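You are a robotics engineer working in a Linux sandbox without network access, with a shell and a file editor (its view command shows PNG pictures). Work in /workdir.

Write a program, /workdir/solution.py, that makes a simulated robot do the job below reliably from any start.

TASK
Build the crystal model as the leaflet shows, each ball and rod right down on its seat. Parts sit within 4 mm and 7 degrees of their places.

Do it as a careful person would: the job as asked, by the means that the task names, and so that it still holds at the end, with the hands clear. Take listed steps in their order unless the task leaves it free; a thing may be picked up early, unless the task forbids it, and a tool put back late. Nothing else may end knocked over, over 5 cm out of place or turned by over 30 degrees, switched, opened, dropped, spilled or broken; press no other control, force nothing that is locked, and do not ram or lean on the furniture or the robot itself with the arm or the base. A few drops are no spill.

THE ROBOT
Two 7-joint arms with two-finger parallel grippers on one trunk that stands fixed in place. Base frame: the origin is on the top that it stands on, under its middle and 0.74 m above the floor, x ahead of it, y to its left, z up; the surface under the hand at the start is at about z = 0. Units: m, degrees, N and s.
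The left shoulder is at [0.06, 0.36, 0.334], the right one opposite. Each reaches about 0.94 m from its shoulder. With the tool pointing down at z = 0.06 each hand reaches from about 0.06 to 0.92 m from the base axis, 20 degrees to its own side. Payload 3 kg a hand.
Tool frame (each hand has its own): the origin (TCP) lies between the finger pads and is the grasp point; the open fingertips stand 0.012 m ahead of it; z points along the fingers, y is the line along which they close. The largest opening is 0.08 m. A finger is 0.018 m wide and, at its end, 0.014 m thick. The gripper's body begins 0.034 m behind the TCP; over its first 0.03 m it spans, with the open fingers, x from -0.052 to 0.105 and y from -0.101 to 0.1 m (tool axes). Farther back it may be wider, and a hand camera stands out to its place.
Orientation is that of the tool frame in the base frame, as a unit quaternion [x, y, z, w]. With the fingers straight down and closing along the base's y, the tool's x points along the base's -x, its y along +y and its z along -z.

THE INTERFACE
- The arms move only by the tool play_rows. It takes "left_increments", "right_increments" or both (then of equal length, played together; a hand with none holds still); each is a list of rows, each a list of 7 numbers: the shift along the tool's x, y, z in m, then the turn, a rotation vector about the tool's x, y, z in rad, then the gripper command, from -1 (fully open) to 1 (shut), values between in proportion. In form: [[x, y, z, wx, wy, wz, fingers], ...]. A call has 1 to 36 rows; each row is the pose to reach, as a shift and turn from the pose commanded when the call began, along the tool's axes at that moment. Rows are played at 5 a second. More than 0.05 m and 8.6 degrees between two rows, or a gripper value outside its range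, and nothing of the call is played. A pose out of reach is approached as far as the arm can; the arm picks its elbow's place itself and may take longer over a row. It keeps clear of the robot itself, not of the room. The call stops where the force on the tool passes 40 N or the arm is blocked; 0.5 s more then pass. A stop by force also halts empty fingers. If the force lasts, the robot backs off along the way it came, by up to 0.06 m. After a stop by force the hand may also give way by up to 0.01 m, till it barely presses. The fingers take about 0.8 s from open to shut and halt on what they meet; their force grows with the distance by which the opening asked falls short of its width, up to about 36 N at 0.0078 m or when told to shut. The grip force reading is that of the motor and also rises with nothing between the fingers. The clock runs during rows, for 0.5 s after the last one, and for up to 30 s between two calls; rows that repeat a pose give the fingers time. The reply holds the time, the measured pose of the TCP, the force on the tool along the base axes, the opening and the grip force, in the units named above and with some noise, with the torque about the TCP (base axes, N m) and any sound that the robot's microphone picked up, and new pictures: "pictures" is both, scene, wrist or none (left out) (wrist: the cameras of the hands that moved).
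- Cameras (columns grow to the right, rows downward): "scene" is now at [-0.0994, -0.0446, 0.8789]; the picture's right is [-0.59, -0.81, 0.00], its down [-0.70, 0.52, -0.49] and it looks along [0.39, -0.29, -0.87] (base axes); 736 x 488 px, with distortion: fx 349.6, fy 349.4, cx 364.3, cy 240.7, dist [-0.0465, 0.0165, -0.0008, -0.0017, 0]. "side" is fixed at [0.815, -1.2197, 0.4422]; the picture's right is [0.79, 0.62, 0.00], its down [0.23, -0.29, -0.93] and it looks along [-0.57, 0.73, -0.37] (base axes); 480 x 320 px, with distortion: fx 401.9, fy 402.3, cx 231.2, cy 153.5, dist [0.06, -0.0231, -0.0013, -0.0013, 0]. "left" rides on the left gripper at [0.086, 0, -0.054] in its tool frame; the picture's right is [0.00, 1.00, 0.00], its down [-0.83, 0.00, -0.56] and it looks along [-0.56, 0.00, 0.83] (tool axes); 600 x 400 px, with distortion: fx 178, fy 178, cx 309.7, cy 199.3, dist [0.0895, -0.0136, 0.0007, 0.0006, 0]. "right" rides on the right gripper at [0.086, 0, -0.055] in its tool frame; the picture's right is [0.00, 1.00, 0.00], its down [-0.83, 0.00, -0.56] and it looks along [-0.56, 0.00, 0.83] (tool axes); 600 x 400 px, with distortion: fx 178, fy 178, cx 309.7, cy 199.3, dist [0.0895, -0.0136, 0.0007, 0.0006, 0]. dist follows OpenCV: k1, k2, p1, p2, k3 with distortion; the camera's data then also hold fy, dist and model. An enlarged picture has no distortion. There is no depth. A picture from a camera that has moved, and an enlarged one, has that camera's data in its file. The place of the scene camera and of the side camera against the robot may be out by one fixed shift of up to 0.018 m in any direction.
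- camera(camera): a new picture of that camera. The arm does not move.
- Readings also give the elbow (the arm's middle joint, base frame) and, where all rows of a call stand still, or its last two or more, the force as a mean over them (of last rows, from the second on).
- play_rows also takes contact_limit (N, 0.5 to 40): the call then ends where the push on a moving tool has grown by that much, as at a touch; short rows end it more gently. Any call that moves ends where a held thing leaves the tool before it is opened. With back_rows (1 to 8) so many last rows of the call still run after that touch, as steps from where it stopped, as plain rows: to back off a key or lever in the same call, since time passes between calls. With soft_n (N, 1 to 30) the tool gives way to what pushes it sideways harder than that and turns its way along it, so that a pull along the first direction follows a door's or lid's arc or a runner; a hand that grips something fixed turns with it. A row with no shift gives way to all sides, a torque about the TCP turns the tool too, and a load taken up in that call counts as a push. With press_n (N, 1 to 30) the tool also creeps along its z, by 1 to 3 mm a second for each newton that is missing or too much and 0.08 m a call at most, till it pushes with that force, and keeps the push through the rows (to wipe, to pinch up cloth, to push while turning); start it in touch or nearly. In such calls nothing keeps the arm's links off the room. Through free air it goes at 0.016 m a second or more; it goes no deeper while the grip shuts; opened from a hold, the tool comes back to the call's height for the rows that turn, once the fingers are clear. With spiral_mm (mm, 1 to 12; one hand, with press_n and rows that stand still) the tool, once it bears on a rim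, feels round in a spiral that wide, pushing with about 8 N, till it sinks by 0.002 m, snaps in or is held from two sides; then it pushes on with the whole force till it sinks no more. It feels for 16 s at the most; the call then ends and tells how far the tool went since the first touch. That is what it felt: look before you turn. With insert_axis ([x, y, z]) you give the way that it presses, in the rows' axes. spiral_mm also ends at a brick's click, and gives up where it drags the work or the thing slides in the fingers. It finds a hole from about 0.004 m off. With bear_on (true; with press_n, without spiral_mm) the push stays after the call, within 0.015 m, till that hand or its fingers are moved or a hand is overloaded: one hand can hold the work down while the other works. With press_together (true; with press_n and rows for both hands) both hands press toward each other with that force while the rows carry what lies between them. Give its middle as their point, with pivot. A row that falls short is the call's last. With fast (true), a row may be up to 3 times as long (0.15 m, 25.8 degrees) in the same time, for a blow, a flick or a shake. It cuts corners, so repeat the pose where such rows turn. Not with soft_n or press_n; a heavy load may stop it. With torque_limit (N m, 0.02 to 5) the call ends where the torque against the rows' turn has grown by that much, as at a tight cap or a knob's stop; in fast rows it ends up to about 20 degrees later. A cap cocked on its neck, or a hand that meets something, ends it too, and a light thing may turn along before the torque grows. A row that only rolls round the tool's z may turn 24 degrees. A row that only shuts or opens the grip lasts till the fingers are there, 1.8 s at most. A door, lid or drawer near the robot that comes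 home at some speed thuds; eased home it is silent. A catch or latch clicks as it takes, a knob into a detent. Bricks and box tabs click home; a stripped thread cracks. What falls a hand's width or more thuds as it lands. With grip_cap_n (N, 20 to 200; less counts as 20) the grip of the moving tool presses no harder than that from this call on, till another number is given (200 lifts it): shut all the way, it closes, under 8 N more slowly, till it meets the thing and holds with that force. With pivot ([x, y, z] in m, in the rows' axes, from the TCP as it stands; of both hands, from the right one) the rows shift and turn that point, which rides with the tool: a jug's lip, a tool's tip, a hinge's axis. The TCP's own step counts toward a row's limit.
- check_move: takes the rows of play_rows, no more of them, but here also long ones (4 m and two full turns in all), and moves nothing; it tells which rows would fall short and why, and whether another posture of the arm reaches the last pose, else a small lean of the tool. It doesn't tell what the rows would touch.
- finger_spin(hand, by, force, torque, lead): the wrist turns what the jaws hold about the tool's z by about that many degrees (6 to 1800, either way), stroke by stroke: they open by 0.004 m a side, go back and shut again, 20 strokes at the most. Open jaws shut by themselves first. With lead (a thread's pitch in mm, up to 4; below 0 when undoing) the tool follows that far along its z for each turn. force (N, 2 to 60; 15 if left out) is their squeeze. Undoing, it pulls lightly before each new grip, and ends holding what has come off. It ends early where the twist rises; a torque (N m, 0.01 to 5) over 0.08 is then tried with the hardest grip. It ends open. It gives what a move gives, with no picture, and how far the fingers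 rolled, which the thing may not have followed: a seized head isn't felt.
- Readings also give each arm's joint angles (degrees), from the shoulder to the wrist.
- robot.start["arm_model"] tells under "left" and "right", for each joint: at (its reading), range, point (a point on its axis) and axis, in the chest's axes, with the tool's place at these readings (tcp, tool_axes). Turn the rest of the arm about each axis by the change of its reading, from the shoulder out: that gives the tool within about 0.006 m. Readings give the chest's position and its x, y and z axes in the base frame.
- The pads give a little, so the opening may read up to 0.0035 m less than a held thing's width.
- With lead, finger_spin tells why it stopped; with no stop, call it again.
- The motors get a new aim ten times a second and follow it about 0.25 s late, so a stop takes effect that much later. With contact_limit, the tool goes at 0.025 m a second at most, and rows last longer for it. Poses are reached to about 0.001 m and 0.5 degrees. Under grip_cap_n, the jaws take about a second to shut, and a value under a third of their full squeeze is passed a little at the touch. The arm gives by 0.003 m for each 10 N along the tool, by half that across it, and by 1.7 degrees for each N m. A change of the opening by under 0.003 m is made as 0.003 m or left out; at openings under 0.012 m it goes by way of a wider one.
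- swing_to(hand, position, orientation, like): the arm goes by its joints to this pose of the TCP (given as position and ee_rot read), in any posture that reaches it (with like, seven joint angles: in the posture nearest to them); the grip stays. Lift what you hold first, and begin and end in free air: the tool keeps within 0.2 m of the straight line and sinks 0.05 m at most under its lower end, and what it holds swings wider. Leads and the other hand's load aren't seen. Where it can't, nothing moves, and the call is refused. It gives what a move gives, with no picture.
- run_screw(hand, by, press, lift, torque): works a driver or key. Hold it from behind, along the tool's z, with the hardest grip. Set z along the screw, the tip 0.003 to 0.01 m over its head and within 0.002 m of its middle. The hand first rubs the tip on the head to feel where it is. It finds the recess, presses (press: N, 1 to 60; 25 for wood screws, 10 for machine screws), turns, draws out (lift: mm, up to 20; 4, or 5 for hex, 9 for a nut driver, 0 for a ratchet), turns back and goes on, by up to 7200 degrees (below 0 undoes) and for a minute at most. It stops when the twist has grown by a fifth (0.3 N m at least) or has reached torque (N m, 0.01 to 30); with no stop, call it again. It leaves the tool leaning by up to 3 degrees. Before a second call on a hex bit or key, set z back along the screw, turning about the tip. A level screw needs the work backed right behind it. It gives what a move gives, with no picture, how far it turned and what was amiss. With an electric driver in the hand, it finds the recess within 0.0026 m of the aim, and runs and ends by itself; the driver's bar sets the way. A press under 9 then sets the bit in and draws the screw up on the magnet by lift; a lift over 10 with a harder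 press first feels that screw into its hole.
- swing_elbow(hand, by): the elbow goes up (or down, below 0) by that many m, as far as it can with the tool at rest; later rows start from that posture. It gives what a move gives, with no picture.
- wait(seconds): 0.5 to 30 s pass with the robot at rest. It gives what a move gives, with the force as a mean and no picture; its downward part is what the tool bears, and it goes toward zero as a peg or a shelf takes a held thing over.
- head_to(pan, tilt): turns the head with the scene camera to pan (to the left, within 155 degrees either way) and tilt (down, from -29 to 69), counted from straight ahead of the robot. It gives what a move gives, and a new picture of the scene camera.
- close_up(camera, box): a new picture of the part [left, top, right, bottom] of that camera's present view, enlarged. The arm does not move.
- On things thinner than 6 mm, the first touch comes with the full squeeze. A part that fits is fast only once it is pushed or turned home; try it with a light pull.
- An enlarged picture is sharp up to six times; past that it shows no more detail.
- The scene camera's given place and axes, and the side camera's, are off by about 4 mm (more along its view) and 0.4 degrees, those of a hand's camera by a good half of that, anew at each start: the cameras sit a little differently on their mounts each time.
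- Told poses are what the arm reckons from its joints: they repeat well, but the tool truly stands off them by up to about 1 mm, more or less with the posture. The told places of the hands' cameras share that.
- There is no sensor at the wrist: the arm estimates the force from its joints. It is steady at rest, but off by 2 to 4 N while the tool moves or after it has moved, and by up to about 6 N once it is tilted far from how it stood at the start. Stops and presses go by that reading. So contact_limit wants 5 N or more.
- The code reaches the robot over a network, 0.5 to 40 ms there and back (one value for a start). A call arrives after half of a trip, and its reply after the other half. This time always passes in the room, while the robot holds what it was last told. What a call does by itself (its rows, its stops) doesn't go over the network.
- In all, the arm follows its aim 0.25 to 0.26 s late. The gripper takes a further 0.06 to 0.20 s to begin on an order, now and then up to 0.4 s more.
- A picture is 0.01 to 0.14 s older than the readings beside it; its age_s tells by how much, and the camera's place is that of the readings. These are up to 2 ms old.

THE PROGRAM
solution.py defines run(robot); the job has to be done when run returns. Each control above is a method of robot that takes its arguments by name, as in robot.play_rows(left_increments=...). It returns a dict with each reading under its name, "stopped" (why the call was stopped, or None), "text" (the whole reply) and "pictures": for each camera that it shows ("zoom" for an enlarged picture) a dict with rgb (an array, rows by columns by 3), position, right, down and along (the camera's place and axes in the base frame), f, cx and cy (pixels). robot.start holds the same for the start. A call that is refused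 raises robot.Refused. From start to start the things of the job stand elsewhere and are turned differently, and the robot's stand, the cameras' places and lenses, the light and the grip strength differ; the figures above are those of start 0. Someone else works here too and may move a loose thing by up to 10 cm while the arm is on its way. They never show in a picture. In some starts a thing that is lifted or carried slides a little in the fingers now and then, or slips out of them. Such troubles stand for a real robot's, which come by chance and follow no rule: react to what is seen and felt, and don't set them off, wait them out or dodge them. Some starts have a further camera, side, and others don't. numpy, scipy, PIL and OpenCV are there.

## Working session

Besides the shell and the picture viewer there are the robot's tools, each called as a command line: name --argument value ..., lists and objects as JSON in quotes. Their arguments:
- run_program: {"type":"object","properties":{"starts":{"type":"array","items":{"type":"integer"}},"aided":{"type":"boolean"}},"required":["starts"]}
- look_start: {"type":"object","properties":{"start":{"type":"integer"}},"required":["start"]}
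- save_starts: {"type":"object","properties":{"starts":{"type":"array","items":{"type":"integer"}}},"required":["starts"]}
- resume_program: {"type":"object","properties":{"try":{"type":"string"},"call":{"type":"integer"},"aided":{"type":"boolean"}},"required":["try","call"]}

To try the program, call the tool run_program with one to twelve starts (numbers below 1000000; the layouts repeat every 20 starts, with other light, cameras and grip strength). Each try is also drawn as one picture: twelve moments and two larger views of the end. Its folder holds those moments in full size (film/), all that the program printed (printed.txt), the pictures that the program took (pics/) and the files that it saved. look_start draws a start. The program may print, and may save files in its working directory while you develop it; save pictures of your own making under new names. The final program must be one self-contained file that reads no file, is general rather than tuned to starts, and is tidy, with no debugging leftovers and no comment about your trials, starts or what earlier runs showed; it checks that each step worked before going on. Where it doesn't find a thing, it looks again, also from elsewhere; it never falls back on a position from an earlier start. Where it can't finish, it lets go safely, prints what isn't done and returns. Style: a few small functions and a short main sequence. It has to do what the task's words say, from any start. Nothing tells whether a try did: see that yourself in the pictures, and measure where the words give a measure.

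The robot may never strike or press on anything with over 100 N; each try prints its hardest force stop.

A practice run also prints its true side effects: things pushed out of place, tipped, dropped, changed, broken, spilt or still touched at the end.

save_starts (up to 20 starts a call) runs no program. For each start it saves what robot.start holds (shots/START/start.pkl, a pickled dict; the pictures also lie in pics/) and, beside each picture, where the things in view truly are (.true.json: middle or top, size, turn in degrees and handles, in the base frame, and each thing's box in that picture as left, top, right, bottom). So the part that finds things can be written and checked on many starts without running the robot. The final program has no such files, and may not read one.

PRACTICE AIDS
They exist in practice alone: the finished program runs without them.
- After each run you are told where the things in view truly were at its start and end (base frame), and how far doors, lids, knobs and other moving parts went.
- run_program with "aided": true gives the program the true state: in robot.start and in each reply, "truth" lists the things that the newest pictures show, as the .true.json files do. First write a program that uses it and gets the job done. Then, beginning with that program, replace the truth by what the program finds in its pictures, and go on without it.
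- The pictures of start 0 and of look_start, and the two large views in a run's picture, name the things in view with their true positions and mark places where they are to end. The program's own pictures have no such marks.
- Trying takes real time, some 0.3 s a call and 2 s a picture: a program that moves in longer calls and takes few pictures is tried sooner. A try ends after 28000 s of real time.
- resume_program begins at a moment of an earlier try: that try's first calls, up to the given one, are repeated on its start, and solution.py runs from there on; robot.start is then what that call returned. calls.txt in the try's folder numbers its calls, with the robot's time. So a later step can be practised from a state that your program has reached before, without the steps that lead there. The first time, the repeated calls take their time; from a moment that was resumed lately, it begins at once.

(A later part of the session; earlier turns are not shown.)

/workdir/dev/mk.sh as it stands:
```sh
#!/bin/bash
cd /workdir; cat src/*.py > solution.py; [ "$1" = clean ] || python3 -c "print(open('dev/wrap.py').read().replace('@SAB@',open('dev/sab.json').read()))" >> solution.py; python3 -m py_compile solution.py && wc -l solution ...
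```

run_program --starts '[53,54,55,56,57,58,59,60,61,62,63,64]'

```text
start 53: the program ran to its end; ended at 745 s after 630 calls; force stops 0; side effects: none; picture: runs/026_start53/film.png
truly, at the start (base frame, m): crystal model base middle [0.347, -0.499, 0.018], turned 76.0 degrees; green ball middle [0.41, -0.885, 0.025], turned 88.0 degrees; green ball middle [0.411, -0.831, 0.025], turned 88.0 degrees; green ball middle [0.414, -0.723, 0.025], turned 88.0 degrees; green ball middle [0.416, -0.669, 0.025], turned 88.0 degrees; green ball middle [0.355, -0.884, 0.025], turned 88.0 degrees; green ball middle [0.358, -0.776, 0.025], turned 88.0 degrees; green ball middle [0.359, -0.722, 0.025], turned 88.0 degrees; green ball middle [0.361, -0.668, 0.025], turned 88.0 degrees; red ball middle [0.413, -0.777, 0.025], turned 88.0 degrees; red ball middle [0.356, -0.83, 0.025], turned 88.0 degrees; square frame middle [0.24, -0.772, 0.021], turned 88.0 degrees; stemmed red ball middle [0.406, -0.318, 0.073], turned 93.0 degrees; corner rod middle [0.286, -0.324, 0.075], turned 93.0 degrees; stemmed red ball middle [0.403, -0.258, 0.073], turned 93.0 degrees; corner rod middle [0.283, -0.264, 0.075], turned 93.0 degrees
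truly, at the end (base frame, m): crystal model base middle [0.346, -0.499, 0.018], turned 76.0 degrees; green ball middle [0.431, -0.448, 0.18], turned 179.0 degrees; green ball middle [0.398, -0.584, 0.181], turned 118.0 degrees; green ball middle [0.295, -0.414, 0.18], turned 158.0 degrees; green ball middle [0.262, -0.55, 0.181], turned 68.0 degrees; green ball middle [0.431, -0.448, 0.041], turned 144.0 degrees; green ball middle [0.295, -0.414, 0.041], turned 117.0 degrees; green ball middle [0.262, -0.55, 0.041], turned 136.0 degrees; green ball middle [0.398, -0.584, 0.041], turned 98.0 degrees; red ball middle [0.347, -0.5, 0.181], turned 158.0 degrees; red ball middle [0.346, -0.499, 0.041], turned 58.0 degrees; square frame middle [0.346, -0.499, 0.16], turned 166.0 degrees; stemmed red ball middle [0.278, -0.482, 0.069], turned 43.0 degrees; corner rod middle [0.398, -0.584, 0.107], turned 60.0 degrees; stemmed red ball middle [0.363, -0.431, 0.069], turned 52.0 degrees; corner rod middle [0.431, -0.448, 0.107], turned 50.0 degrees
The model is built.

start 54: the program ran to its end; ended at 1493 s after 1191 calls; force stops 0; side effects: cell ba0 on the floor; picture: runs/026_start54/film.png
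truly, at the start (base frame, m): crystal model base middle [0.327, -0.549, 0.018], turned 7.0 degrees; green ball middle [0.45, -0.926, 0.025], turned 94.0 degrees; green ball middle [0.447, -0.872, 0.025], turned 94.0 degrees; green ball middle [0.44, -0.764, 0.025], turned 94.0 degrees; green ball middle [0.436, -0.71, 0.025], turned 94.0 degrees; green ball middle [0.395, -0.93, 0.025], turned 94.0 degrees; green ball middle [0.388, -0.822, 0.025], turned 94.0 degrees; green ball middle [0.385, -0.768, 0.025], turned 94.0 degrees; green ball middle [0.369, -0.698, 0.025], turned -8.0 degrees; red ball middle [0.443, -0.818, 0.025], turned 94.0 degrees; red ball middle [0.392, -0.876, 0.025], turned 94.0 degrees; square frame middle [0.27, -0.83, 0.021], turned 94.0 degrees; stemmed red ball middle [0.385, -0.37, 0.073], turned 90.0 degrees; corner rod middle [0.265, -0.37, 0.075], turned 90.0 degrees; stemmed red ball middle [0.385, -0.31, 0.073], turned 90.0 degrees; corner rod middle [0.265, -0.31, 0.075], turned 90.0 degrees
truly, at the end (base frame, m): crystal model base middle [0.327, -0.549, 0.018], turned 7.0 degrees; green ball middle [1.098, 0.455, -0.721], turned -78.0 degrees; green ball middle [0.388, -0.471, 0.18], turned -146.0 degrees; green ball middle [0.249, -0.489, 0.181], turned 104.0 degrees; green ball middle [0.266, -0.627, 0.18], turned 84.0 degrees; green ball middle [0.405, -0.61, 0.041], turned 103.0 degrees; green ball middle [0.266, -0.627, 0.041], turned 7.0 degrees; green ball middle [0.388, -0.471, 0.041], turned 124.0 degrees; green ball middle [0.249, -0.488, 0.041], turned 12.0 degrees; red ball middle [0.327, -0.549, 0.181], turned 144.0 degrees; red ball middle [0.327, -0.549, 0.041], turned 45.0 degrees; square frame middle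 [0.327, -0.549, 0.16], turned 97.0 degrees; stemmed red ball middle [0.258, -0.558, 0.069], turned 59.0 degrees; corner rod middle [0.405, -0.61, 0.107], turned -84.0 degrees; stemmed red ball middle [0.319, -0.48, 0.069], turned 80.0 degrees; corner rod middle [0.388, -0.471, 0.107], turned -10.0 degrees
Trying again: the red ball is not where it was.
Trying again: the green ball slipped out of the fingers.
Trying again: the green ball slipped out of the fingers.
Trying again: no green ball was found that can be picked up.
Trying again: no green ball was found that can be picked up.
Trying again: no green ball was found that can be picked up.
Trying again: no green ball was found that can be picked up.
Trying again: no green ball was found that can be picked up.
Trying again: no green ball was found that can be picked up.
Trying again: no green ball was found that can be picked up.
Not on its seat: green ball

start 55: the program ran to its end; ended at 1407 s after 1046 calls; force stops 0; side effects: none; picture: runs/026_start55/film.png
truly, at the start (base frame, m): crystal model base middle [0.278, -0.476, 0.018], turned -98.0 degrees; green ball middle [0.414, -0.878, 0.025], turned 88.0 degrees; green ball middle [0.415, -0.825, 0.025], turned 88.0 degrees; green ball middle [0.418, -0.717, 0.025], turned 88.0 degrees; green ball middle [0.42, -0.663, 0.025], turned 88.0 degrees; green ball middle [0.359, -0.877, 0.025], turned 88.0 degrees; green ball middle [0.362, -0.769, 0.025], turned 88.0 degrees; green ball middle [0.363, -0.715, 0.025], turned 88.0 degrees; green ball middle [0.436, -0.576, 0.017], turned 15.0 degrees; red ball middle [0.417, -0.771, 0.025], turned 88.0 degrees; red ball middle [0.36, -0.823, 0.025], turned 88.0 degrees;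 square frame middle [0.244, -0.766, 0.021], turned 88.0 degrees; stemmed red ball middle [0.385, -0.32, 0.073], turned 90.0 degrees; corner rod middle [0.265, -0.32, 0.075], turned 90.0 degrees; stemmed red ball middle [0.385, -0.26, 0.073], turned 90.0 degrees; corner rod middle [0.265, -0.26, 0.075], turned 90.0 degrees
truly, at the end (base frame, m): crystal model base middle [0.277, -0.475, 0.018], turned -98.0 degrees; green ball middle [0.357, -0.416, 0.181], turned 178.0 degrees; green ball middle [0.337, -0.555, 0.181], turned 128.0 degrees; green ball middle [0.198, -0.535, 0.181], turned 59.0 degrees; green ball middle [0.218, -0.395, 0.181], turned 59.0 degrees; green ball middle [0.337, -0.554, 0.041], turned 136.0 degrees; green ball middle [0.357, -0.416, 0.041], turned 78.0 degrees; green ball middle [0.198, -0.534, 0.041], turned 8.0 degrees; green ball middle [0.218, -0.395, 0.041], turned -25.0 degrees; red ball middle [0.278, -0.475, 0.041], turned 116.0 degrees; red ball middle [0.278, -0.475, 0.181], turned 118.0 degrees; square frame middle [0.277, -0.475, 0.16], turned 82.0 degrees; stemmed red ball middle [0.267, -0.544, 0.069], turned -71.0 degrees; corner rod middle [0.198, -0.534, 0.107], turned 20.0 degrees; stemmed red ball middle [0.208, -0.465, 0.069], turned -47.0 degrees; corner rod middle [0.218, -0.395, 0.107], turned 100.0 degrees
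Trying again: the stemmed ball slipped out of the fingers.
Trying again: the stemmed ball had to be set down on the way.
Trying again: the corner rod had to be set down on the way.
Trying again: the stemmed ball had to be laid down on the way.
Trying again: the stemmed ball had to be set down on the way.
The model is built.

start 56: the program ran to its end; ended at 883 s after 721 calls; force stops 0; side effects: none; picture: runs/026_start56/film.png
truly, at the start (base frame, m): crystal model base middle [0.302, -0.511, 0.018], turned 88.0 degrees; green ball middle [0.461, -0.892, 0.025], turned 89.0 degrees; green ball middle [0.462, -0.838, 0.025], turned 89.0 degrees; green ball middle [0.463, -0.73, 0.025], turned 89.0 degrees; green ball middle [0.464, -0.677, 0.025], turned 89.0 degrees; green ball middle [0.406, -0.892, 0.025], turned 89.0 degrees; green ball middle [0.407, -0.784, 0.025], turned 89.0 degrees; green ball middle [0.408, -0.73, 0.025], turned 89.0 degrees; green ball middle [0.388, -0.66, 0.025], turned -89.0 degrees; red ball middle [0.462, -0.784, 0.025], turned 89.0 degrees; red ball middle [0.407, -0.838, 0.025], turned 89.0 degrees; square frame middle [0.289, -0.782, 0.021], turned 89.0 degrees; stemmed red ball middle [0.375, -0.333, 0.073], turned 85.0 degrees; corner rod middle [0.256, -0.323, 0.075], turned 85.0 degrees; stemmed red ball middle [0.38, -0.273, 0.073], turned 85.0 degrees; corner rod middle [0.261, -0.263, 0.075], turned 85.0 degrees
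truly, at the end (base frame, m): crystal model base middle [0.302, -0.511, 0.018], turned 88.0 degrees; green ball middle [0.374, -0.443, 0.18], turned 129.0 degrees; green ball middle [0.229, -0.579, 0.18], turned 130.0 degrees; green ball middle [0.37, -0.583, 0.18], turned 118.0 degrees; green ball middle [0.234, -0.438, 0.181], turned -10.0 degrees; green ball middle [0.37, -0.583, 0.041], turned 102.0 degrees; green ball middle [0.375, -0.443, 0.041], turned 128.0 degrees; green ball middle [0.23, -0.578, 0.041], turned 38.0 degrees; green ball middle [0.235, -0.438, 0.041], turned 172.0 degrees; red ball middle [0.302, -0.51, 0.181], turned 171.0 degrees; red ball middle [0.302, -0.511, 0.041], turned 48.0 degrees; square frame middle [0.302, -0.511, 0.16], turned -2.0 degrees; stemmed red ball middle [0.232, -0.509, 0.069], turned 85.0 degrees; corner rod middle [0.234, -0.438, 0.107], turned 57.0 degrees; stemmed red ball middle [0.304, -0.441, 0.069], turned 56.0 degrees; corner rod middle [0.37, -0.583, 0.107], turned -16.0 degrees
Trying again: the stemmed ball had to be set down on the way.
The model is built.

start 57: the program ran to its end; ended at 759 s after 633 calls; force stops 0; side effects: none; picture: runs/026_start57/film.png
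truly, at the start (base frame, m): crystal model base middle [0.328, -0.499, 0.018], turned -102.0 degrees; green ball middle [0.445, -0.883, 0.025], turned 90.0 degrees; green ball middle [0.445, -0.829, 0.025], turned 90.0 degrees; green ball middle [0.445, -0.721, 0.025], turned 90.0 degrees; green ball middle [0.445, -0.667, 0.025], turned 90.0 degrees; green ball middle [0.39, -0.883, 0.025], turned 90.0 degrees; green ball middle [0.39, -0.775, 0.025], turned 90.0 degrees; green ball middle [0.39, -0.721, 0.025], turned 90.0 degrees; green ball middle [0.39, -0.667, 0.025], turned 90.0 degrees; red ball middle [0.445, -0.775, 0.025], turned 90.0 degrees; red ball middle [0.39, -0.829, 0.025], turned 90.0 degrees; square frame middle [0.272, -0.775, 0.021], turned 90.0 degrees; stemmed red ball middle [0.373, -0.32, 0.073], turned 88.0 degrees; corner rod middle [0.253, -0.316, 0.075], turned 88.0 degrees; stemmed red ball middle [0.375, -0.26, 0.073], turned 88.0 degrees; corner rod middle [0.255, -0.256, 0.075], turned 88.0 degrees
truly, at the end (base frame, m): crystal model base middle [0.328, -0.499, 0.018], turned -102.0 degrees; green ball middle [0.41, -0.445, 0.18], turned 131.0 degrees; green ball middle [0.245, -0.554, 0.18], turned 100.0 degrees; green ball middle [0.273, -0.417, 0.18], turned 160.0 degrees; green ball middle [0.382, -0.582, 0.18], turned 120.0 degrees; green ball middle [0.41, -0.445, 0.041], turned 150.0 degrees; green ball middle [0.273, -0.416, 0.041], turned -169.0 degrees; green ball middle [0.245, -0.553, 0.041], turned 121.0 degrees; green ball middle [0.382, -0.582, 0.041], turned 79.0 degrees; red ball middle [0.328, -0.501, 0.181], turned -179.0 degrees; red ball middle [0.328, -0.499, 0.041], turned 38.0 degrees; square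 frame middle [0.328, -0.499, 0.16], turned 78.0 degrees; stemmed red ball middle [0.259, -0.485, 0.069], turned 48.0 degrees; corner rod middle [0.382, -0.582, 0.107], turned -52.0 degrees; stemmed red ball middle [0.342, -0.431, 0.069], turned 58.0 degrees; corner rod middle [0.41, -0.445, 0.107], turned 76.0 degrees
The model is built.

start 58: the program ran to its end; ended at 811 s after 690 calls; force stops 0; side effects: none; picture: runs/026_start58/film.png
truly, at the start (base frame, m): crystal model base middle [0.398, -0.54, 0.018], turned 88.0 degrees; green ball middle [0.495, -0.917, 0.025], turned 93.0 degrees; green ball middle [0.492, -0.863, 0.025], turned 93.0 degrees; green ball middle [0.486, -0.755, 0.025], turned 93.0 degrees; green ball middle [0.483, -0.701, 0.025], turned 93.0 degrees; green ball middle [0.44, -0.92, 0.025], turned 93.0 degrees; green ball middle [0.434, -0.812, 0.025], turned 93.0 degrees; green ball middle [0.431, -0.758, 0.025], turned 93.0 degrees; green ball middle [0.428, -0.705, 0.025], turned 93.0 degrees; red ball middle [0.489, -0.809, 0.025], turned 93.0 degrees; red ball middle [0.437, -0.866, 0.025], turned 93.0 degrees; square frame middle [0.316, -0.819, 0.021], turned 93.0 degrees; stemmed red ball middle [0.414, -0.374, 0.073], turned 87.0 degrees; corner rod middle [0.294, -0.369, 0.075], turned 87.0 degrees; stemmed red ball middle [0.417, -0.315, 0.073], turned 87.0 degrees; corner rod middle [0.297, -0.309, 0.075], turned 87.0 degrees
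truly, at the end (base frame, m): crystal model base middle [0.398, -0.54, 0.018], turned 88.0 degrees; green ball middle [0.466, -0.612, 0.18], turned 94.0 degrees; green ball middle [0.33, -0.468, 0.18], turned 113.0 degrees; green ball middle [0.326, -0.608, 0.18], turned 171.0 degrees; green ball middle [0.47, -0.472, 0.18], turned 153.0 degrees; green ball middle [0.466, -0.612, 0.041], turned 103.0 degrees; green ball middle [0.33, -0.468, 0.041], turned 123.0 degrees; green ball middle [0.326, -0.608, 0.041], turned 123.0 degrees; green ball middle [0.47, -0.472, 0.041], turned 104.0 degrees; red ball middle [0.396, -0.541, 0.181], turned 113.0 degrees; red ball middle [0.398, -0.54, 0.041], turned 55.0 degrees; square frame middle [0.398, -0.54, 0.16], turned 179.0 degrees; stemmed red ball middle [0.328, -0.538, 0.069], turned 57.0 degrees; corner rod middle [0.466, -0.612, 0.107], turned 126.0 degrees; stemmed red ball middle [0.399, -0.47, 0.069], turned 58.0 degrees; corner rod middle [0.47, -0.472, 0.107], turned 87.0 degrees
Trying again: the green ball slipped out of the fingers.
Trying again: the green ball slipped out of the fingers.
The model is built.

start 59: the program ran to its end; ended at 864 s after 688 calls; force stops 0; side effects: none; picture: runs/026_start59/film.png
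truly, at the start (base frame, m): crystal model base middle [0.26, -0.492, 0.018], turned 18.0 degrees; green ball middle [0.395, -0.883, 0.025], turned 90.0 degrees; green ball middle [0.395, -0.829, 0.025], turned 90.0 degrees; green ball middle [0.395, -0.721, 0.025], turned 90.0 degrees; green ball middle [0.395, -0.667, 0.025], turned 90.0 degrees; green ball middle [0.34, -0.883, 0.025], turned 90.0 degrees; green ball middle [0.34, -0.775, 0.025], turned 90.0 degrees; green ball middle [0.34, -0.721, 0.025], turned 90.0 degrees; green ball middle [0.34, -0.667, 0.025], turned 90.0 degrees; red ball middle [0.395, -0.775, 0.025], turned 90.0 degrees; red ball middle [0.34, -0.829, 0.025], turned 90.0 degrees; square frame middle [0.222, -0.775, 0.021], turned 90.0 degrees; stemmed red ball middle [0.335, -0.32, 0.073], turned 90.0 degrees; corner rod middle [0.215, -0.32, 0.075], turned 90.0 degrees; stemmed red ball middle [0.335, -0.26, 0.073], turned 90.0 degrees; corner rod middle [0.215, -0.26, 0.075], turned 90.0 degrees
truly, at the end (base frame, m): crystal model base middle [0.26, -0.492, 0.018], turned 18.0 degrees; green ball middle [0.172, -0.447, 0.18], turned 69.0 degrees; green ball middle [0.215, -0.58, 0.041], turned 130.0 degrees; green ball middle [0.305, -0.404, 0.18], turned 121.0 degrees; green ball middle [0.215, -0.58, 0.18], turned 81.0 degrees; green ball middle [0.172, -0.447, 0.041], turned -139.0 degrees; green ball middle [0.305, -0.404, 0.041], turned 150.0 degrees; green ball middle [0.348, -0.537, 0.041], turned 146.0 degrees; green ball middle [0.348, -0.537, 0.18], turned -169.0 degrees; red ball middle [0.26, -0.491, 0.181], turned 129.0 degrees; red ball middle [0.26, -0.492, 0.041], turned 140.0 degrees; square frame middle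 [0.26, -0.492, 0.16], turned 108.0 degrees; stemmed red ball middle [0.239, -0.426, 0.069], turned 70.0 degrees; corner rod middle [0.348, -0.537, 0.107], turned 20.0 degrees; stemmed red ball middle [0.193, -0.514, 0.069], turned 50.0 degrees; corner rod middle [0.215, -0.58, 0.107], turned -40.0 degrees
Trying again: the green ball slipped out of the fingers.
The model is built.

start 60: the program ran to its end; ended at 762 s after 634 calls; force stops 0; side effects: none; picture: runs/026_start60/film.png
truly, at the start (base frame, m): crystal model base middle [0.255, -0.5, 0.018], turned 95.0 degrees; green ball middle [0.356, -0.881, 0.025], turned 87.0 degrees; green ball middle [0.359, -0.827, 0.025], turned 87.0 degrees; green ball middle [0.363, -0.719, 0.025], turned 87.0 degrees; green ball middle [0.366, -0.665, 0.025], turned 87.0 degrees; green ball middle [0.301, -0.878, 0.025], turned 87.0 degrees; green ball middle [0.306, -0.77, 0.025], turned 87.0 degrees; green ball middle [0.308, -0.717, 0.025], turned 87.0 degrees; green ball middle [0.311, -0.663, 0.025], turned 87.0 degrees; red ball middle [0.361, -0.773, 0.025], turned 87.0 degrees; red ball middle [0.304, -0.824, 0.025], turned 87.0 degrees; square frame middle [0.188, -0.765, 0.021], turned 87.0 degrees; stemmed red ball middle [0.305, -0.322, 0.073], turned 92.0 degrees; corner rod middle [0.185, -0.327, 0.075], turned 92.0 degrees; stemmed red ball middle [0.303, -0.262, 0.073], turned 92.0 degrees; corner rod middle [0.183, -0.267, 0.075], turned 92.0 degrees
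truly, at the end (base frame, m): crystal model base middle [0.255, -0.5, 0.018], turned 95.0 degrees; green ball middle [0.179, -0.436, 0.18], turned 168.0 degrees; green ball middle [0.19, -0.575, 0.18], turned 76.0 degrees; green ball middle [0.318, -0.424, 0.18], turned 118.0 degrees; green ball middle [0.33, -0.564, 0.18], turned 88.0 degrees; green ball middle [0.179, -0.436, 0.041], turned 156.0 degrees; green ball middle [0.191, -0.575, 0.041], turned 108.0 degrees; green ball middle [0.318, -0.424, 0.041], turned 117.0 degrees; green ball middle [0.33, -0.564, 0.041], turned 87.0 degrees; red ball middle [0.254, -0.5, 0.181], turned 137.0 degrees; red ball middle [0.254, -0.5, 0.041], turned -134.0 degrees; square frame middle [0.254, -0.5, 0.16], turned 95.0 degrees; stemmed red ball middle [0.185, -0.506, 0.069], turned 32.0 degrees; corner rod middle [0.33, -0.564, 0.107], turned 51.0 degrees; stemmed red ball middle [0.249, -0.43, 0.069], turned 62.0 degrees; corner rod middle [0.318, -0.424, 0.107], turned 52.0 degrees
The model is built.

start 61: the program ran to its end; ended at 2183 s after 1352 calls; force stops 0; side effects: none; picture: runs/026_start61/film.png
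truly, at the start (base frame, m): crystal model base middle [0.298, -0.495, 0.018], turned -82.0 degrees; green ball middle [0.364, -0.883, 0.025], turned 87.0 degrees; green ball middle [0.367, -0.829, 0.025], turned 87.0 degrees; green ball middle [0.374, -0.721, 0.025], turned 87.0 degrees; green ball middle [0.377, -0.667, 0.025], turned 87.0 degrees; green ball middle [0.309, -0.88, 0.025], turned 87.0 degrees; green ball middle [0.315, -0.772, 0.025], turned 87.0 degrees; green ball middle [0.319, -0.718, 0.025], turned 87.0 degrees; green ball middle [0.322, -0.664, 0.025], turned 87.0 degrees; red ball middle [0.37, -0.775, 0.025], turned 87.0 degrees; red ball middle [0.312, -0.826, 0.025], turned 87.0 degrees; square frame middle [0.198, -0.765, 0.021], turned 87.0 degrees; stemmed red ball middle [0.339, -0.325, 0.073], turned 86.0 degrees; corner rod middle [0.22, -0.316, 0.075], turned 86.0 degrees; stemmed red ball middle [0.344, -0.265, 0.073], turned 86.0 degrees; corner rod middle [0.224, -0.256, 0.075], turned 86.0 degrees
truly, at the end (base frame, m): crystal model base middle [0.358, -0.471, 0.018], turned -85.0 degrees; green ball middle [0.295, -0.547, 0.18], turned 106.0 degrees; green ball middle [0.422, -0.395, 0.181], turned 136.0 degrees; green ball middle [0.434, -0.534, 0.18], turned 35.0 degrees; green ball middle [0.281, -0.408, 0.041], turned 5.0 degrees; green ball middle [0.434, -0.534, 0.041], turned 115.0 degrees; green ball middle [0.295, -0.547, 0.041], turned 136.0 degrees; green ball middle [0.421, -0.395, 0.041], turned -134.0 degrees; green ball middle [0.282, -0.408, 0.18], turned 127.0 degrees; red ball middle [0.357, -0.471, 0.181], turned 156.0 degrees; red ball middle [0.357, -0.471, 0.041], turned 66.0 degrees; square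 frame middle [0.358, -0.471, 0.16], turned 95.0 degrees; stemmed red ball middle [0.288, -0.478, 0.069], turned 36.0 degrees; corner rod middle [0.434, -0.534, 0.107], turned 56.0 degrees; stemmed red ball middle [0.351, -0.402, 0.069], turned 55.0 degrees; corner rod middle [0.421, -0.395, 0.107], turned -14.0 degrees
Trying again: the base is not where it was.
Trying again: the rack is not where it was.
Trying again: the rack is not where it was.
Trying again: the rack is not where it was.
Trying again: the stemmed ball slipped out of the fingers.
Trying again: a move was stopped: stopped in row 6 (right hand): the force on the tool changed by as much as was asked; the commanded pose now lies on the row's line, as far along as the tool got.
Trying again: a move was stopped: stopped in row 7 (right hand): the force on the tool changed by as much as was asked; the commanded pose now lies on the row's line, as far along as the tool got.
Trying again: the stemmed ball had to be set down on the way.
Trying again: the base is not where it was.
Trying again: the base is not where it was.
Trying again: the base is not where it was.
Trying again: the rack is not where it was.
Trying again: the corner rod had to be laid down on the way.
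Trying again: the corner rod slipped out of the fingers.
Trying again: the corner rod had to be set down on the way.
The model is built.

start 62: the program ran to its end; ended at 727 s after 628 calls; force stops 0; side effects: none; picture: runs/026_start62/film.png
truly, at the start (base frame, m): crystal model base middle [0.313, -0.528, 0.018], turned 87.0 degrees; green ball middle [0.449, -0.939, 0.025], turned 86.0 degrees; green ball middle [0.452, -0.885, 0.025], turned 86.0 degrees; green ball middle [0.459, -0.778, 0.025], turned 86.0 degrees; green ball middle [0.462, -0.724, 0.025], turned 86.0 degrees; green ball middle [0.394, -0.936, 0.025], turned 86.0 degrees; green ball middle [0.401, -0.828, 0.025], turned 86.0 degrees; green ball middle [0.404, -0.774, 0.025], turned 86.0 degrees; green ball middle [0.366, -0.698, 0.025], turned -49.0 degrees; red ball middle [0.455, -0.831, 0.025], turned 86.0 degrees; red ball middle [0.397, -0.882, 0.025], turned 86.0 degrees; square frame middle [0.283, -0.821, 0.021], turned 86.0 degrees; stemmed red ball middle [0.385, -0.37, 0.073], turned 90.0 degrees; corner rod middle [0.265, -0.37, 0.075], turned 90.0 degrees; stemmed red ball middle [0.385, -0.31, 0.073], turned 90.0 degrees; corner rod middle [0.265, -0.31, 0.075], turned 90.0 degrees
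truly, at the end (base frame, m): crystal model base middle [0.313, -0.528, 0.018], turned 87.0 degrees; green ball middle [0.379, -0.602, 0.18], turned 127.0 degrees; green ball middle [0.24, -0.594, 0.18], turned 106.0 degrees; green ball middle [0.248, -0.454, 0.18], turned 97.0 degrees; green ball middle [0.387, -0.462, 0.18], turned 116.0 degrees; green ball middle [0.38, -0.601, 0.041], turned 97.0 degrees; green ball middle [0.24, -0.594, 0.041], turned 125.0 degrees; green ball middle [0.387, -0.461, 0.041], turned 136.0 degrees; green ball middle [0.247, -0.454, 0.041], turned -99.0 degrees; red ball middle [0.312, -0.529, 0.181], turned 116.0 degrees; red ball middle [0.313, -0.527, 0.041], turned -3.0 degrees; square frame middle [0.313, -0.528, 0.16], turned -3.0 degrees; stemmed red ball middle [0.243, -0.524, 0.069], turned 50.0 degrees; corner rod middle [0.38, -0.601, 0.107], turned -30.0 degrees; stemmed red ball middle [0.316, -0.458, 0.069], turned 50.0 degrees; corner rod middle [0.387, -0.462, 0.107], turned 91.0 degrees
The model is built.

start 63: the program ran to its end; ended at 870 s after 714 calls; force stops 0; side effects: none; picture: runs/026_start63/film.png
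truly, at the start (base frame, m): crystal model base middle [0.272, -0.485, 0.018], turned 89.0 degrees; green ball middle [0.433, -0.878, 0.025], turned 88.0 degrees; green ball middle [0.435, -0.824, 0.025], turned 88.0 degrees; green ball middle [0.44, -0.716, 0.025], turned 88.0 degrees; green ball middle [0.442, -0.662, 0.025], turned 88.0 degrees; green ball middle [0.378, -0.876, 0.025], turned 88.0 degrees; green ball middle [0.383, -0.768, 0.025], turned 88.0 degrees; green ball middle [0.385, -0.714, 0.025], turned 88.0 degrees; green ball middle [0.357, -0.633, 0.025], turned 54.0 degrees; red ball middle [0.438, -0.77, 0.025], turned 88.0 degrees; red ball middle [0.381, -0.822, 0.025], turned 88.0 degrees; square frame middle [0.265, -0.764, 0.021], turned 88.0 degrees; stemmed red ball middle [0.407, -0.315, 0.073], turned 92.0 degrees; corner rod middle [0.287, -0.319, 0.075], turned 92.0 degrees; stemmed red ball middle [0.406, -0.255, 0.073], turned 92.0 degrees; corner rod middle [0.286, -0.259, 0.075], turned 92.0 degrees
truly, at the end (base frame, m): crystal model base middle [0.272, -0.485, 0.018], turned 89.0 degrees; green ball middle [0.341, -0.556, 0.181], turned 128.0 degrees; green ball middle [0.201, -0.554, 0.181], turned 107.0 degrees; green ball middle [0.341, -0.556, 0.041], turned 49.0 degrees; green ball middle [0.203, -0.414, 0.18], turned 58.0 degrees; green ball middle [0.343, -0.416, 0.18], turned 138.0 degrees; green ball middle [0.201, -0.554, 0.041], turned 107.0 degrees; green ball middle [0.343, -0.415, 0.041], turned 108.0 degrees; green ball middle [0.202, -0.414, 0.041], turned -58.0 degrees; red ball middle [0.272, -0.485, 0.041], turned 148.0 degrees; red ball middle [0.272, -0.485, 0.181], turned 46.0 degrees; square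 frame middle [0.272, -0.485, 0.16], turned 89.0 degrees; stemmed red ball middle [0.202, -0.484, 0.069], turned 101.0 degrees; corner rod middle [0.202, -0.414, 0.107], turned 122.0 degrees; stemmed red ball middle [0.273, -0.415, 0.069], turned 62.0 degrees; corner rod middle [0.341, -0.556, 0.107], turned 25.0 degrees
Trying again: the red ball slipped out of the fingers.
Trying again: the red ball slipped out of the fingers.
The model is built.

start 64: the program ran to its end; ended at 758 s after 626 calls; force stops 0; side effects: none; picture: runs/026_start64/film.png
truly, at the start (base frame, m): crystal model base middle [0.314, -0.503, 0.018], turned 92.0 degrees; green ball middle [0.448, -0.883, 0.025], turned 90.0 degrees; green ball middle [0.448, -0.829, 0.025], turned 90.0 degrees; green ball middle [0.447, -0.721, 0.025], turned 90.0 degrees; green ball middle [0.447, -0.667, 0.025], turned 90.0 degrees; green ball middle [0.393, -0.884, 0.025], turned 90.0 degrees; green ball middle [0.392, -0.776, 0.025], turned 90.0 degrees; green ball middle [0.392, -0.722, 0.025], turned 90.0 degrees; green ball middle [0.366, -0.657, 0.025], turned -68.0 degrees; red ball middle [0.447, -0.775, 0.025], turned 90.0 degrees; red ball middle [0.393, -0.83, 0.025], turned 90.0 degrees; square frame middle [0.274, -0.776, 0.021], turned 90.0 degrees; stemmed red ball middle [0.385, -0.32, 0.073], turned 90.0 degrees; corner rod middle [0.265, -0.32, 0.075], turned 90.0 degrees; stemmed red ball middle [0.385, -0.26, 0.073], turned 90.0 degrees; corner rod middle [0.265, -0.26, 0.075], turned 90.0 degrees
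truly, at the end (base frame, m): crystal model base middle [0.314, -0.503, 0.018], turned 92.0 degrees; green ball middle [0.242, -0.436, 0.18], turned -178.0 degrees; green ball middle [0.247, -0.576, 0.18], turned 100.0 degrees; green ball middle [0.383, -0.43, 0.181], turned -160.0 degrees; green ball middle [0.387, -0.571, 0.18], turned 170.0 degrees; green ball middle [0.387, -0.57, 0.041], turned 110.0 degrees; green ball middle [0.247, -0.575, 0.041], turned 31.0 degrees; green ball middle [0.382, -0.431, 0.041], turned 131.0 degrees; green ball middle [0.242, -0.435, 0.041], turned 173.0 degrees; red ball middle [0.314, -0.504, 0.181], turned 150.0 degrees; red ball middle [0.314, -0.503, 0.041], turned 60.0 degrees; square frame middle [0.314, -0.503, 0.16], turned 92.0 degrees; stemmed red ball middle [0.244, -0.506, 0.069], turned 60.0 degrees; corner rod middle [0.242, -0.435, 0.107], turned 60.0 degrees; stemmed red ball middle [0.312, -0.433, 0.069], turned 60.0 degrees; corner rod middle [0.387, -0.571, 0.107], turned 51.0 degrees
The model is built.
```

```bash
cd /workdir; cp -r src tmp/src_v7; head -c 600 runs/026_start54/calls.txt; echo; grep -v close_up runs/026_start54/calls.txt | grep -v check_move | awk '{print}' | cut -c1-140 | sed -n '175,260p' | head -5; ls runs/026_start54/film runs/026_start61/film
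```

```text
1 3.7 s play_rows
2 4.7 s play_rows
3 4.8 s check_move
4 9.1 s play_rows
5 9.1 s close_up
6 9.2 s close_up
7 9.3 s check_move
8 12.4 s play_rows
9 12.4 s close_up
10 12.5 s close_up
11 12.6 s check_move
12 15.7 s play_rows
13 15.7 s close_up
14 15.7 s close_up
15 15.8 s check_move
16 19.0 s play_rows
17 19.0 s close_up
18 19.0 s close_up
19 19.1 s check_move
20 22.3 s play_rows
21 22.3 s close_up
22 22.4 s close_up
23 24.7 s check_move
24 28.6 s play_rows
25 28.7 s close_up
26 28.8 s check_move
27 33.5 s play_rows
28 33.5 s close_up
29 33.7 s check_move
30 38.4 s play_rows
31 38.4 s close_up
3
446 580.2 s play_rows
447 582.8 s play_rows
453 594.7 s play_rows
454 596.4 s play_rows
457 605.8 s play_rows
runs/026_start54/film:
00_0s.png
01_66s.png
02_105s.png
03_159s.png
04_232s.png
05_341s.png
06_535s.png
07_741s.png
08_972s.png
09_1138s.png
10_1329s.png
11_1493s.png

runs/026_start61/film:
00_0s.png
01_57s.png
02_141s.png
03_233s.png
04_347s.png
05_478s.png
06_758s.png
07_1062s.png
08_1306s.png
09_1553s.png
10_1918s.png
11_2183s.png
```

View /workdir/runs/026_start61/film.png

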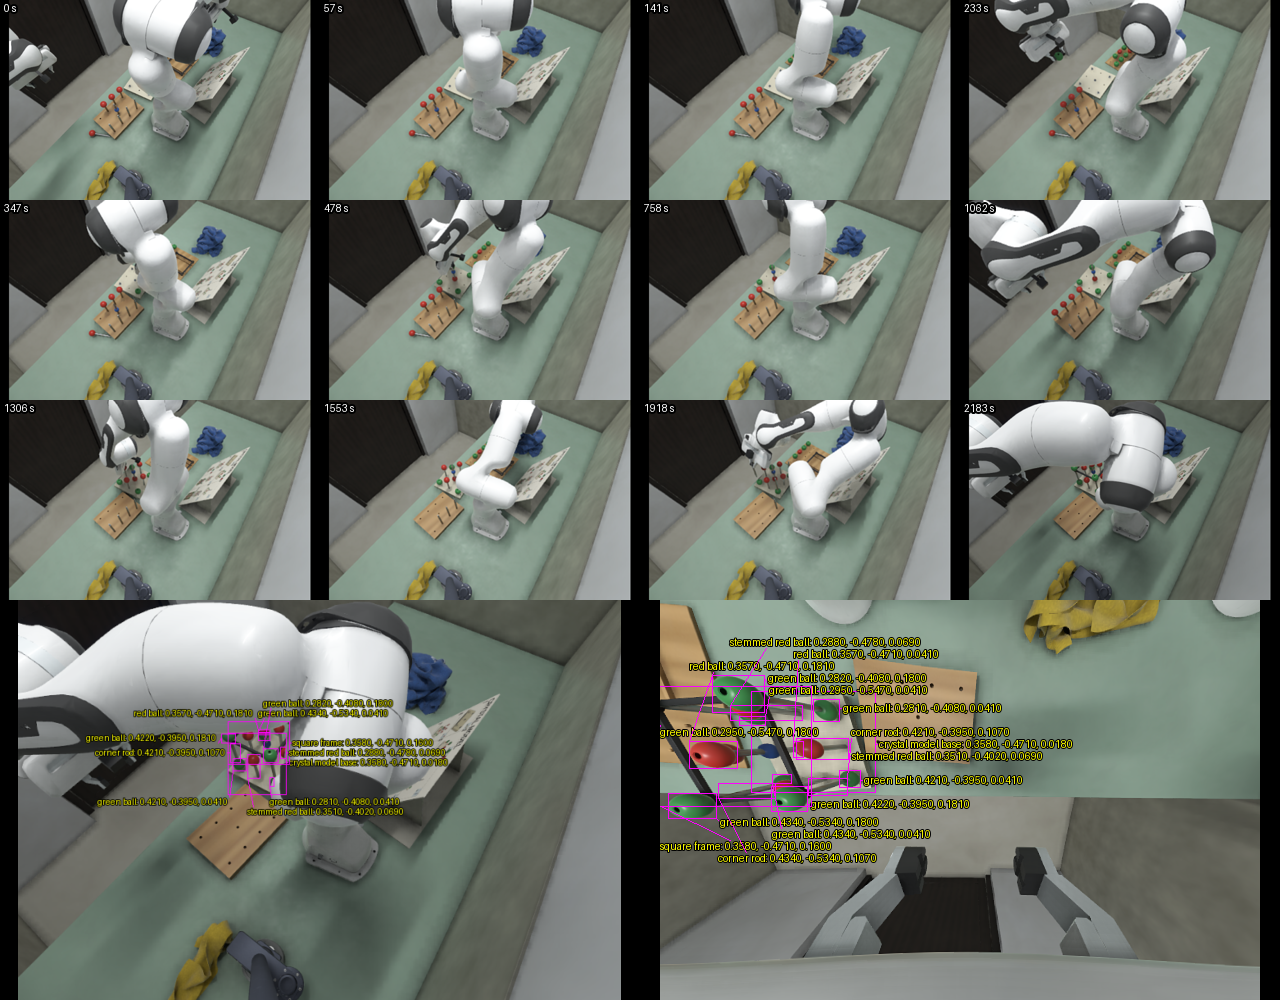

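```bash
cd /workdir; cat dev/sab.json; bash dev/mk.sh
```

```text
{}
1790 solution.py
```

run_program --starts '[54,61]'

```text
start 54: the program ran to its end; ended at 746 s after 624 calls; force stops 0; side effects: none; picture: runs/027_start54/film.png
truly, at the start (base frame, m): crystal model base middle [0.327, -0.549, 0.018], turned 7.0 degrees; green ball middle [0.45, -0.926, 0.025], turned 94.0 degrees; green ball middle [0.447, -0.872, 0.025], turned 94.0 degrees; green ball middle [0.44, -0.764, 0.025], turned 94.0 degrees; green ball middle [0.436, -0.71, 0.025], turned 94.0 degrees; green ball middle [0.395, -0.93, 0.025], turned 94.0 degrees; green ball middle [0.388, -0.822, 0.025], turned 94.0 degrees; green ball middle [0.385, -0.768, 0.025], turned 94.0 degrees; green ball middle [0.369, -0.698, 0.025], turned -8.0 degrees; red ball middle [0.443, -0.818, 0.025], turned 94.0 degrees; red ball middle [0.392, -0.876, 0.025], turned 94.0 degrees; square frame middle [0.27, -0.83, 0.021], turned 94.0 degrees; stemmed red ball middle [0.385, -0.37, 0.073], turned 90.0 degrees; corner rod middle [0.265, -0.37, 0.075], turned 90.0 degrees; stemmed red ball middle [0.385, -0.31, 0.073], turned 90.0 degrees; corner rod middle [0.265, -0.31, 0.075], turned 90.0 degrees
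truly, at the end (base frame, m): crystal model base middle [0.327, -0.549, 0.018], turned 7.0 degrees; green ball middle [0.406, -0.61, 0.18], turned 24.0 degrees; green ball middle [0.266, -0.627, 0.18], turned 104.0 degrees; green ball middle [0.389, -0.471, 0.18], turned 134.0 degrees; green ball middle [0.249, -0.488, 0.181], turned 114.0 degrees; green ball middle [0.388, -0.472, 0.041], turned 133.0 degrees; green ball middle [0.249, -0.488, 0.041], turned 25.0 degrees; green ball middle [0.266, -0.627, 0.041], turned 103.0 degrees; green ball middle [0.405, -0.61, 0.041], turned 12.0 degrees; red ball middle [0.328, -0.55, 0.181], turned 144.0 degrees; red ball middle [0.328, -0.549, 0.041], turned 44.0 degrees; square frame middle [0.327, -0.549, 0.16], turned 97.0 degrees; stemmed red ball middle [0.258, -0.558, 0.069], turned 40.0 degrees; corner rod middle [0.249, -0.488, 0.107], turned 63.0 degrees; stemmed red ball middle [0.319, -0.48, 0.069], turned 70.0 degrees; corner rod middle [0.405, -0.61, 0.107], turned 28.0 degrees
The model is built.

start 61: the program ran to its end; ended at 1092 s after 850 calls; force stops 0; side effects: none; picture: runs/027_start61/film.png
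truly, at the start (base frame, m): crystal model base middle [0.298, -0.495, 0.018], turned -82.0 degrees; green ball middle [0.364, -0.883, 0.025], turned 87.0 degrees; green ball middle [0.367, -0.829, 0.025], turned 87.0 degrees; green ball middle [0.374, -0.721, 0.025], turned 87.0 degrees; green ball middle [0.377, -0.667, 0.025], turned 87.0 degrees; green ball middle [0.309, -0.88, 0.025], turned 87.0 degrees; green ball middle [0.315, -0.772, 0.025], turned 87.0 degrees; green ball middle [0.319, -0.718, 0.025], turned 87.0 degrees; green ball middle [0.322, -0.664, 0.025], turned 87.0 degrees; red ball middle [0.37, -0.775, 0.025], turned 87.0 degrees; red ball middle [0.312, -0.826, 0.025], turned 87.0 degrees; square frame middle [0.198, -0.765, 0.021], turned 87.0 degrees; stemmed red ball middle [0.339, -0.325, 0.073], turned 86.0 degrees; corner rod middle [0.22, -0.316, 0.075], turned 86.0 degrees; stemmed red ball middle [0.344, -0.265, 0.073], turned 86.0 degrees; corner rod middle [0.224, -0.256, 0.075], turned 86.0 degrees
truly, at the end (base frame, m): crystal model base middle [0.297, -0.495, 0.018], turned -82.0 degrees; green ball middle [0.377, -0.554, 0.181], turned 77.0 degrees; green ball middle [0.238, -0.574, 0.181], turned 137.0 degrees; green ball middle [0.357, -0.415, 0.041], turned 177.0 degrees; green ball middle [0.218, -0.436, 0.041], turned -1.0 degrees; green ball middle [0.357, -0.416, 0.181], turned 148.0 degrees; green ball middle [0.377, -0.554, 0.041], turned 46.0 degrees; green ball middle [0.219, -0.436, 0.18], turned 99.0 degrees; green ball middle [0.238, -0.574, 0.041], turned 9.0 degrees; red ball middle [0.298, -0.495, 0.041], turned 146.0 degrees; red ball middle [0.298, -0.495, 0.181], turned 146.0 degrees; square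 frame middle [0.297, -0.495, 0.16], turned 98.0 degrees; stemmed red ball middle [0.229, -0.505, 0.069], turned 56.0 degrees; corner rod middle [0.377, -0.554, 0.107], turned -14.0 degrees; stemmed red ball middle [0.287, -0.426, 0.069], turned 65.0 degrees; corner rod middle [0.357, -0.415, 0.107], turned -15.0 degrees
Trying again: the stemmed ball had to be set down on the way.
Trying again: the base is not where it was.
Trying again: the base is not where it was.
The model is built.
```

```bash
cd /workdir; python3 dev/sum.py 027 | cut -c1-200; grep -n "spot_seat " runs/027_start61/log.txt | awk '{for(i=1;i<=NF;i++) if($i=="share") printf "%s:%s ", $(i-3), $(i+1)}'; echo; grep -B4 "not where" runs/027_start61/log.txt | cut -c1-170
```

```text
027_start54 elb -0.06  |S gr re gr gr gr ce st st st st co co co co fr gr re gr gr gr |S 
   [ 624  745.9] END cpu 154
027_start61 elb -0.09  
   #2 S {'stemmed ball': 1} built 0 []
   #3 S {} built 0 ['stemmed ball (331.5 -55.2 28.2) tilt 75 head 27 ']
   [  70  154.0] #4 SECOND stemmed ball (331.1 -55.9 20.0) tilt 88 head 25
   ?#16 gr(inf,3.0) re gr gr(10.9,1.5) gr ce 
   [ 265  380.9] TOOK stemmed ball cpu 4.6 posture [  0.41  47.95   0.07 -20.98  -0.     0.86  -0.  ] load (0.2 0.0 8.2) tilt -36 roll -0 TOSPARE
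   [ 287  400.8] (0.8) TROUBLE in put : the stemmed ball had to be set down on the way
   |S st 
   [ 362  503.8] TROUBLE in put : the base is not where it was
   |S st st st 
   [ 488  657.3] TROUBLE in put : the base is not where it was
   |S ?#184 co(21.9,inf,3.1) co co co fr ?#270 gr re ?#297 gr ?#312 gr ?#327 gr |S 
   [ 850 1092.1] END cpu 304
#10:0.96 #13:0.99 #19:0.97 #22:0.97 #31:0.81 #34:0.71 #43:0.68 #46:0.67 #55:0.78 #58:0.64 #61:0.67 #64:0.66 #73:0.67 #76:0.64 #85:0.82 #89:0.83 #100:0.62 #104:0.63 #115:0.51 #119:0.63 #129:0.21 #135:0.76 #139:0.74 #149:0.60 #153:0.60 #164:0.71 #168:0.64 #178:0.18 #187:0.65 #191:0.48 #195:0.51 #199:0.51 #203:0.47 #207:0.50 #217:0.58 #221:0.60 #231:0.50 #235:0.51 #245:0.57 #249:0.65 #260:0.46 #263:0.52 #275:0.67 #278:0.67 #287:0.69 #290:0.70 #302:0.72 #305:0.68 #317:0.54 #320:0.56 #332:0.69 #335:0.75 
[ 358  503.8]   play 18  (289.3 -432.0 168.9) err (-0.3 -0.1 0.1) tip (-0.5 -0.0 0.1) F [-0.3, 0.4, -2.1] gap 0.0343 q [ 29 -36 -49 168 -34  66 -25] elb [-0.03 -0.48  0.6
[ 360  503.8] #127 spot_load stemmed ball share 0.95 d (0.1 0.4 0.3) rot [ 0.1  0.1 -0.1] tilt 0.1 
[ 360  503.8] #128 spot_load stemmed ball share 0.94 d (0.1 0.4 0.3) rot [ 0.1  0.1 -0.1] tilt 0.1 
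[ 362  503.8] #129 spot_seat base share 0.21 d (0.1 1.2 0.3) rot [0. 0. 0.] tilt 0.0 
[ 362  503.8] TROUBLE in put : the base is not where it was
--
[ 484  657.3]   play 28  (221.2 -436.8 212.2) err (1.6 0.6 0.6) tip (1.4 0.7 0.6) F [-1.5, -0.2, -1.4] gap 0.009 q [ -42  -30    2  167   14   84 -167] elb [-0.   -0.3   
[ 486  657.3] #176 spot_load corner rod share 0.93 d (-0.5 0.3 0.5) rot [ 0.1 -0.3 -0.1] tilt 0.4 
[ 486  657.3] #177 spot_load corner rod share 0.91 d (-0.4 0.3 0.5) rot [ 0.1 -0.4 -0.1] tilt 0.5 
[ 488  657.3] #178 spot_seat base share 0.18 d (-1.3 -2.6 -0.3) rot [0.  0.  0.4] tilt 0.0 
[ 488  657.3] TROUBLE in put : the base is not where it was
```

```bash
cd /workdir; python3 dev/ov.py 027_start61 2 750 129 178 2>&1 | tail -3; grep -n "STOCK\|calibrate\|#11[59] \|#16[48] \|#135 \|#187 " runs/027_start61/log.txt | cut -c1-150
```

```text
10:[  31   37.5] #0 calibrate base share 0.70 d (0.9 -2.0 1.4) rot [0.  0.  0.5] tilt 0.0 
11:[  31   37.5] #1 calibrate base share 0.72 d (0.1 -0.2 0.6) rot [0.  0.  0.2] tilt 0.0 
12:[  31   37.5] #2 STOCK cpu 22.1 mount (1.3 3.5 -1.5 3.3 -4.2 -14.2) missing {'stemmed ball': 1} built 0 []
21:[  57   92.3] #3 STOCK cpu 77.0 mount (1.3 3.5 -1.5 3.3 -4.2 -14.2) missing {} built 0 ['stemmed ball (331.5 -55.2 28.2) tilt 75 head 27 ']
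259:[ 311  426.5] #109 STOCK cpu 10.3 mount (1.3 3.5 -1.5 3.3 -4.2 -14.2) missing {} built 6 []
274:[ 330  465.2] #115 spot_seat base share 0.51 d (1.0 -5.2 0.3) rot [0.  0.  0.1] tilt 0.0 
279:[ 335  467.9] #119 spot_seat base share 0.63 d (-0.7 -1.1 0.2) rot [ 0.   0.  -1.2] tilt 0.0 
312:[ 384  524.8] #130 STOCK cpu 9.7 mount (1.3 3.5 -1.5 3.3 -4.2 -14.2) missing {} built 7 []
319:[ 393  545.8] #135 spot_seat base share 0.76 d (0.2 -0.4 -0.2) rot [ 0.   0.  -0.1] tilt 0.0 
378:[ 455  612.1] #164 spot_seat base share 0.71 d (-1.0 -1.3 -0.3) rot [ 0.  0. -0.] tilt 0.0 
383:[ 460  615.0] #168 spot_seat base share 0.64 d (-0.2 -0.2 0.1) rot [ 0.   0.  -0.1] tilt 0.0 
419:[ 512  687.9] #179 STOCK cpu 35.5 mount (1.3 3.5 -1.5 3.3 -4.2 -14.2) missing {} built 10 []
430:[ 525  735.0] #187 spot_seat base share 0.65 d (3.1 -3.1 -0.8) rot [ 0.   0.  -0.2] tilt 0.0 
738:[ 850 1092.1] #339 STOCK cpu 3.3 mount (1.3 3.5 -1.5 3.3 -4.2 -14.2) missing {} built 20 []
```

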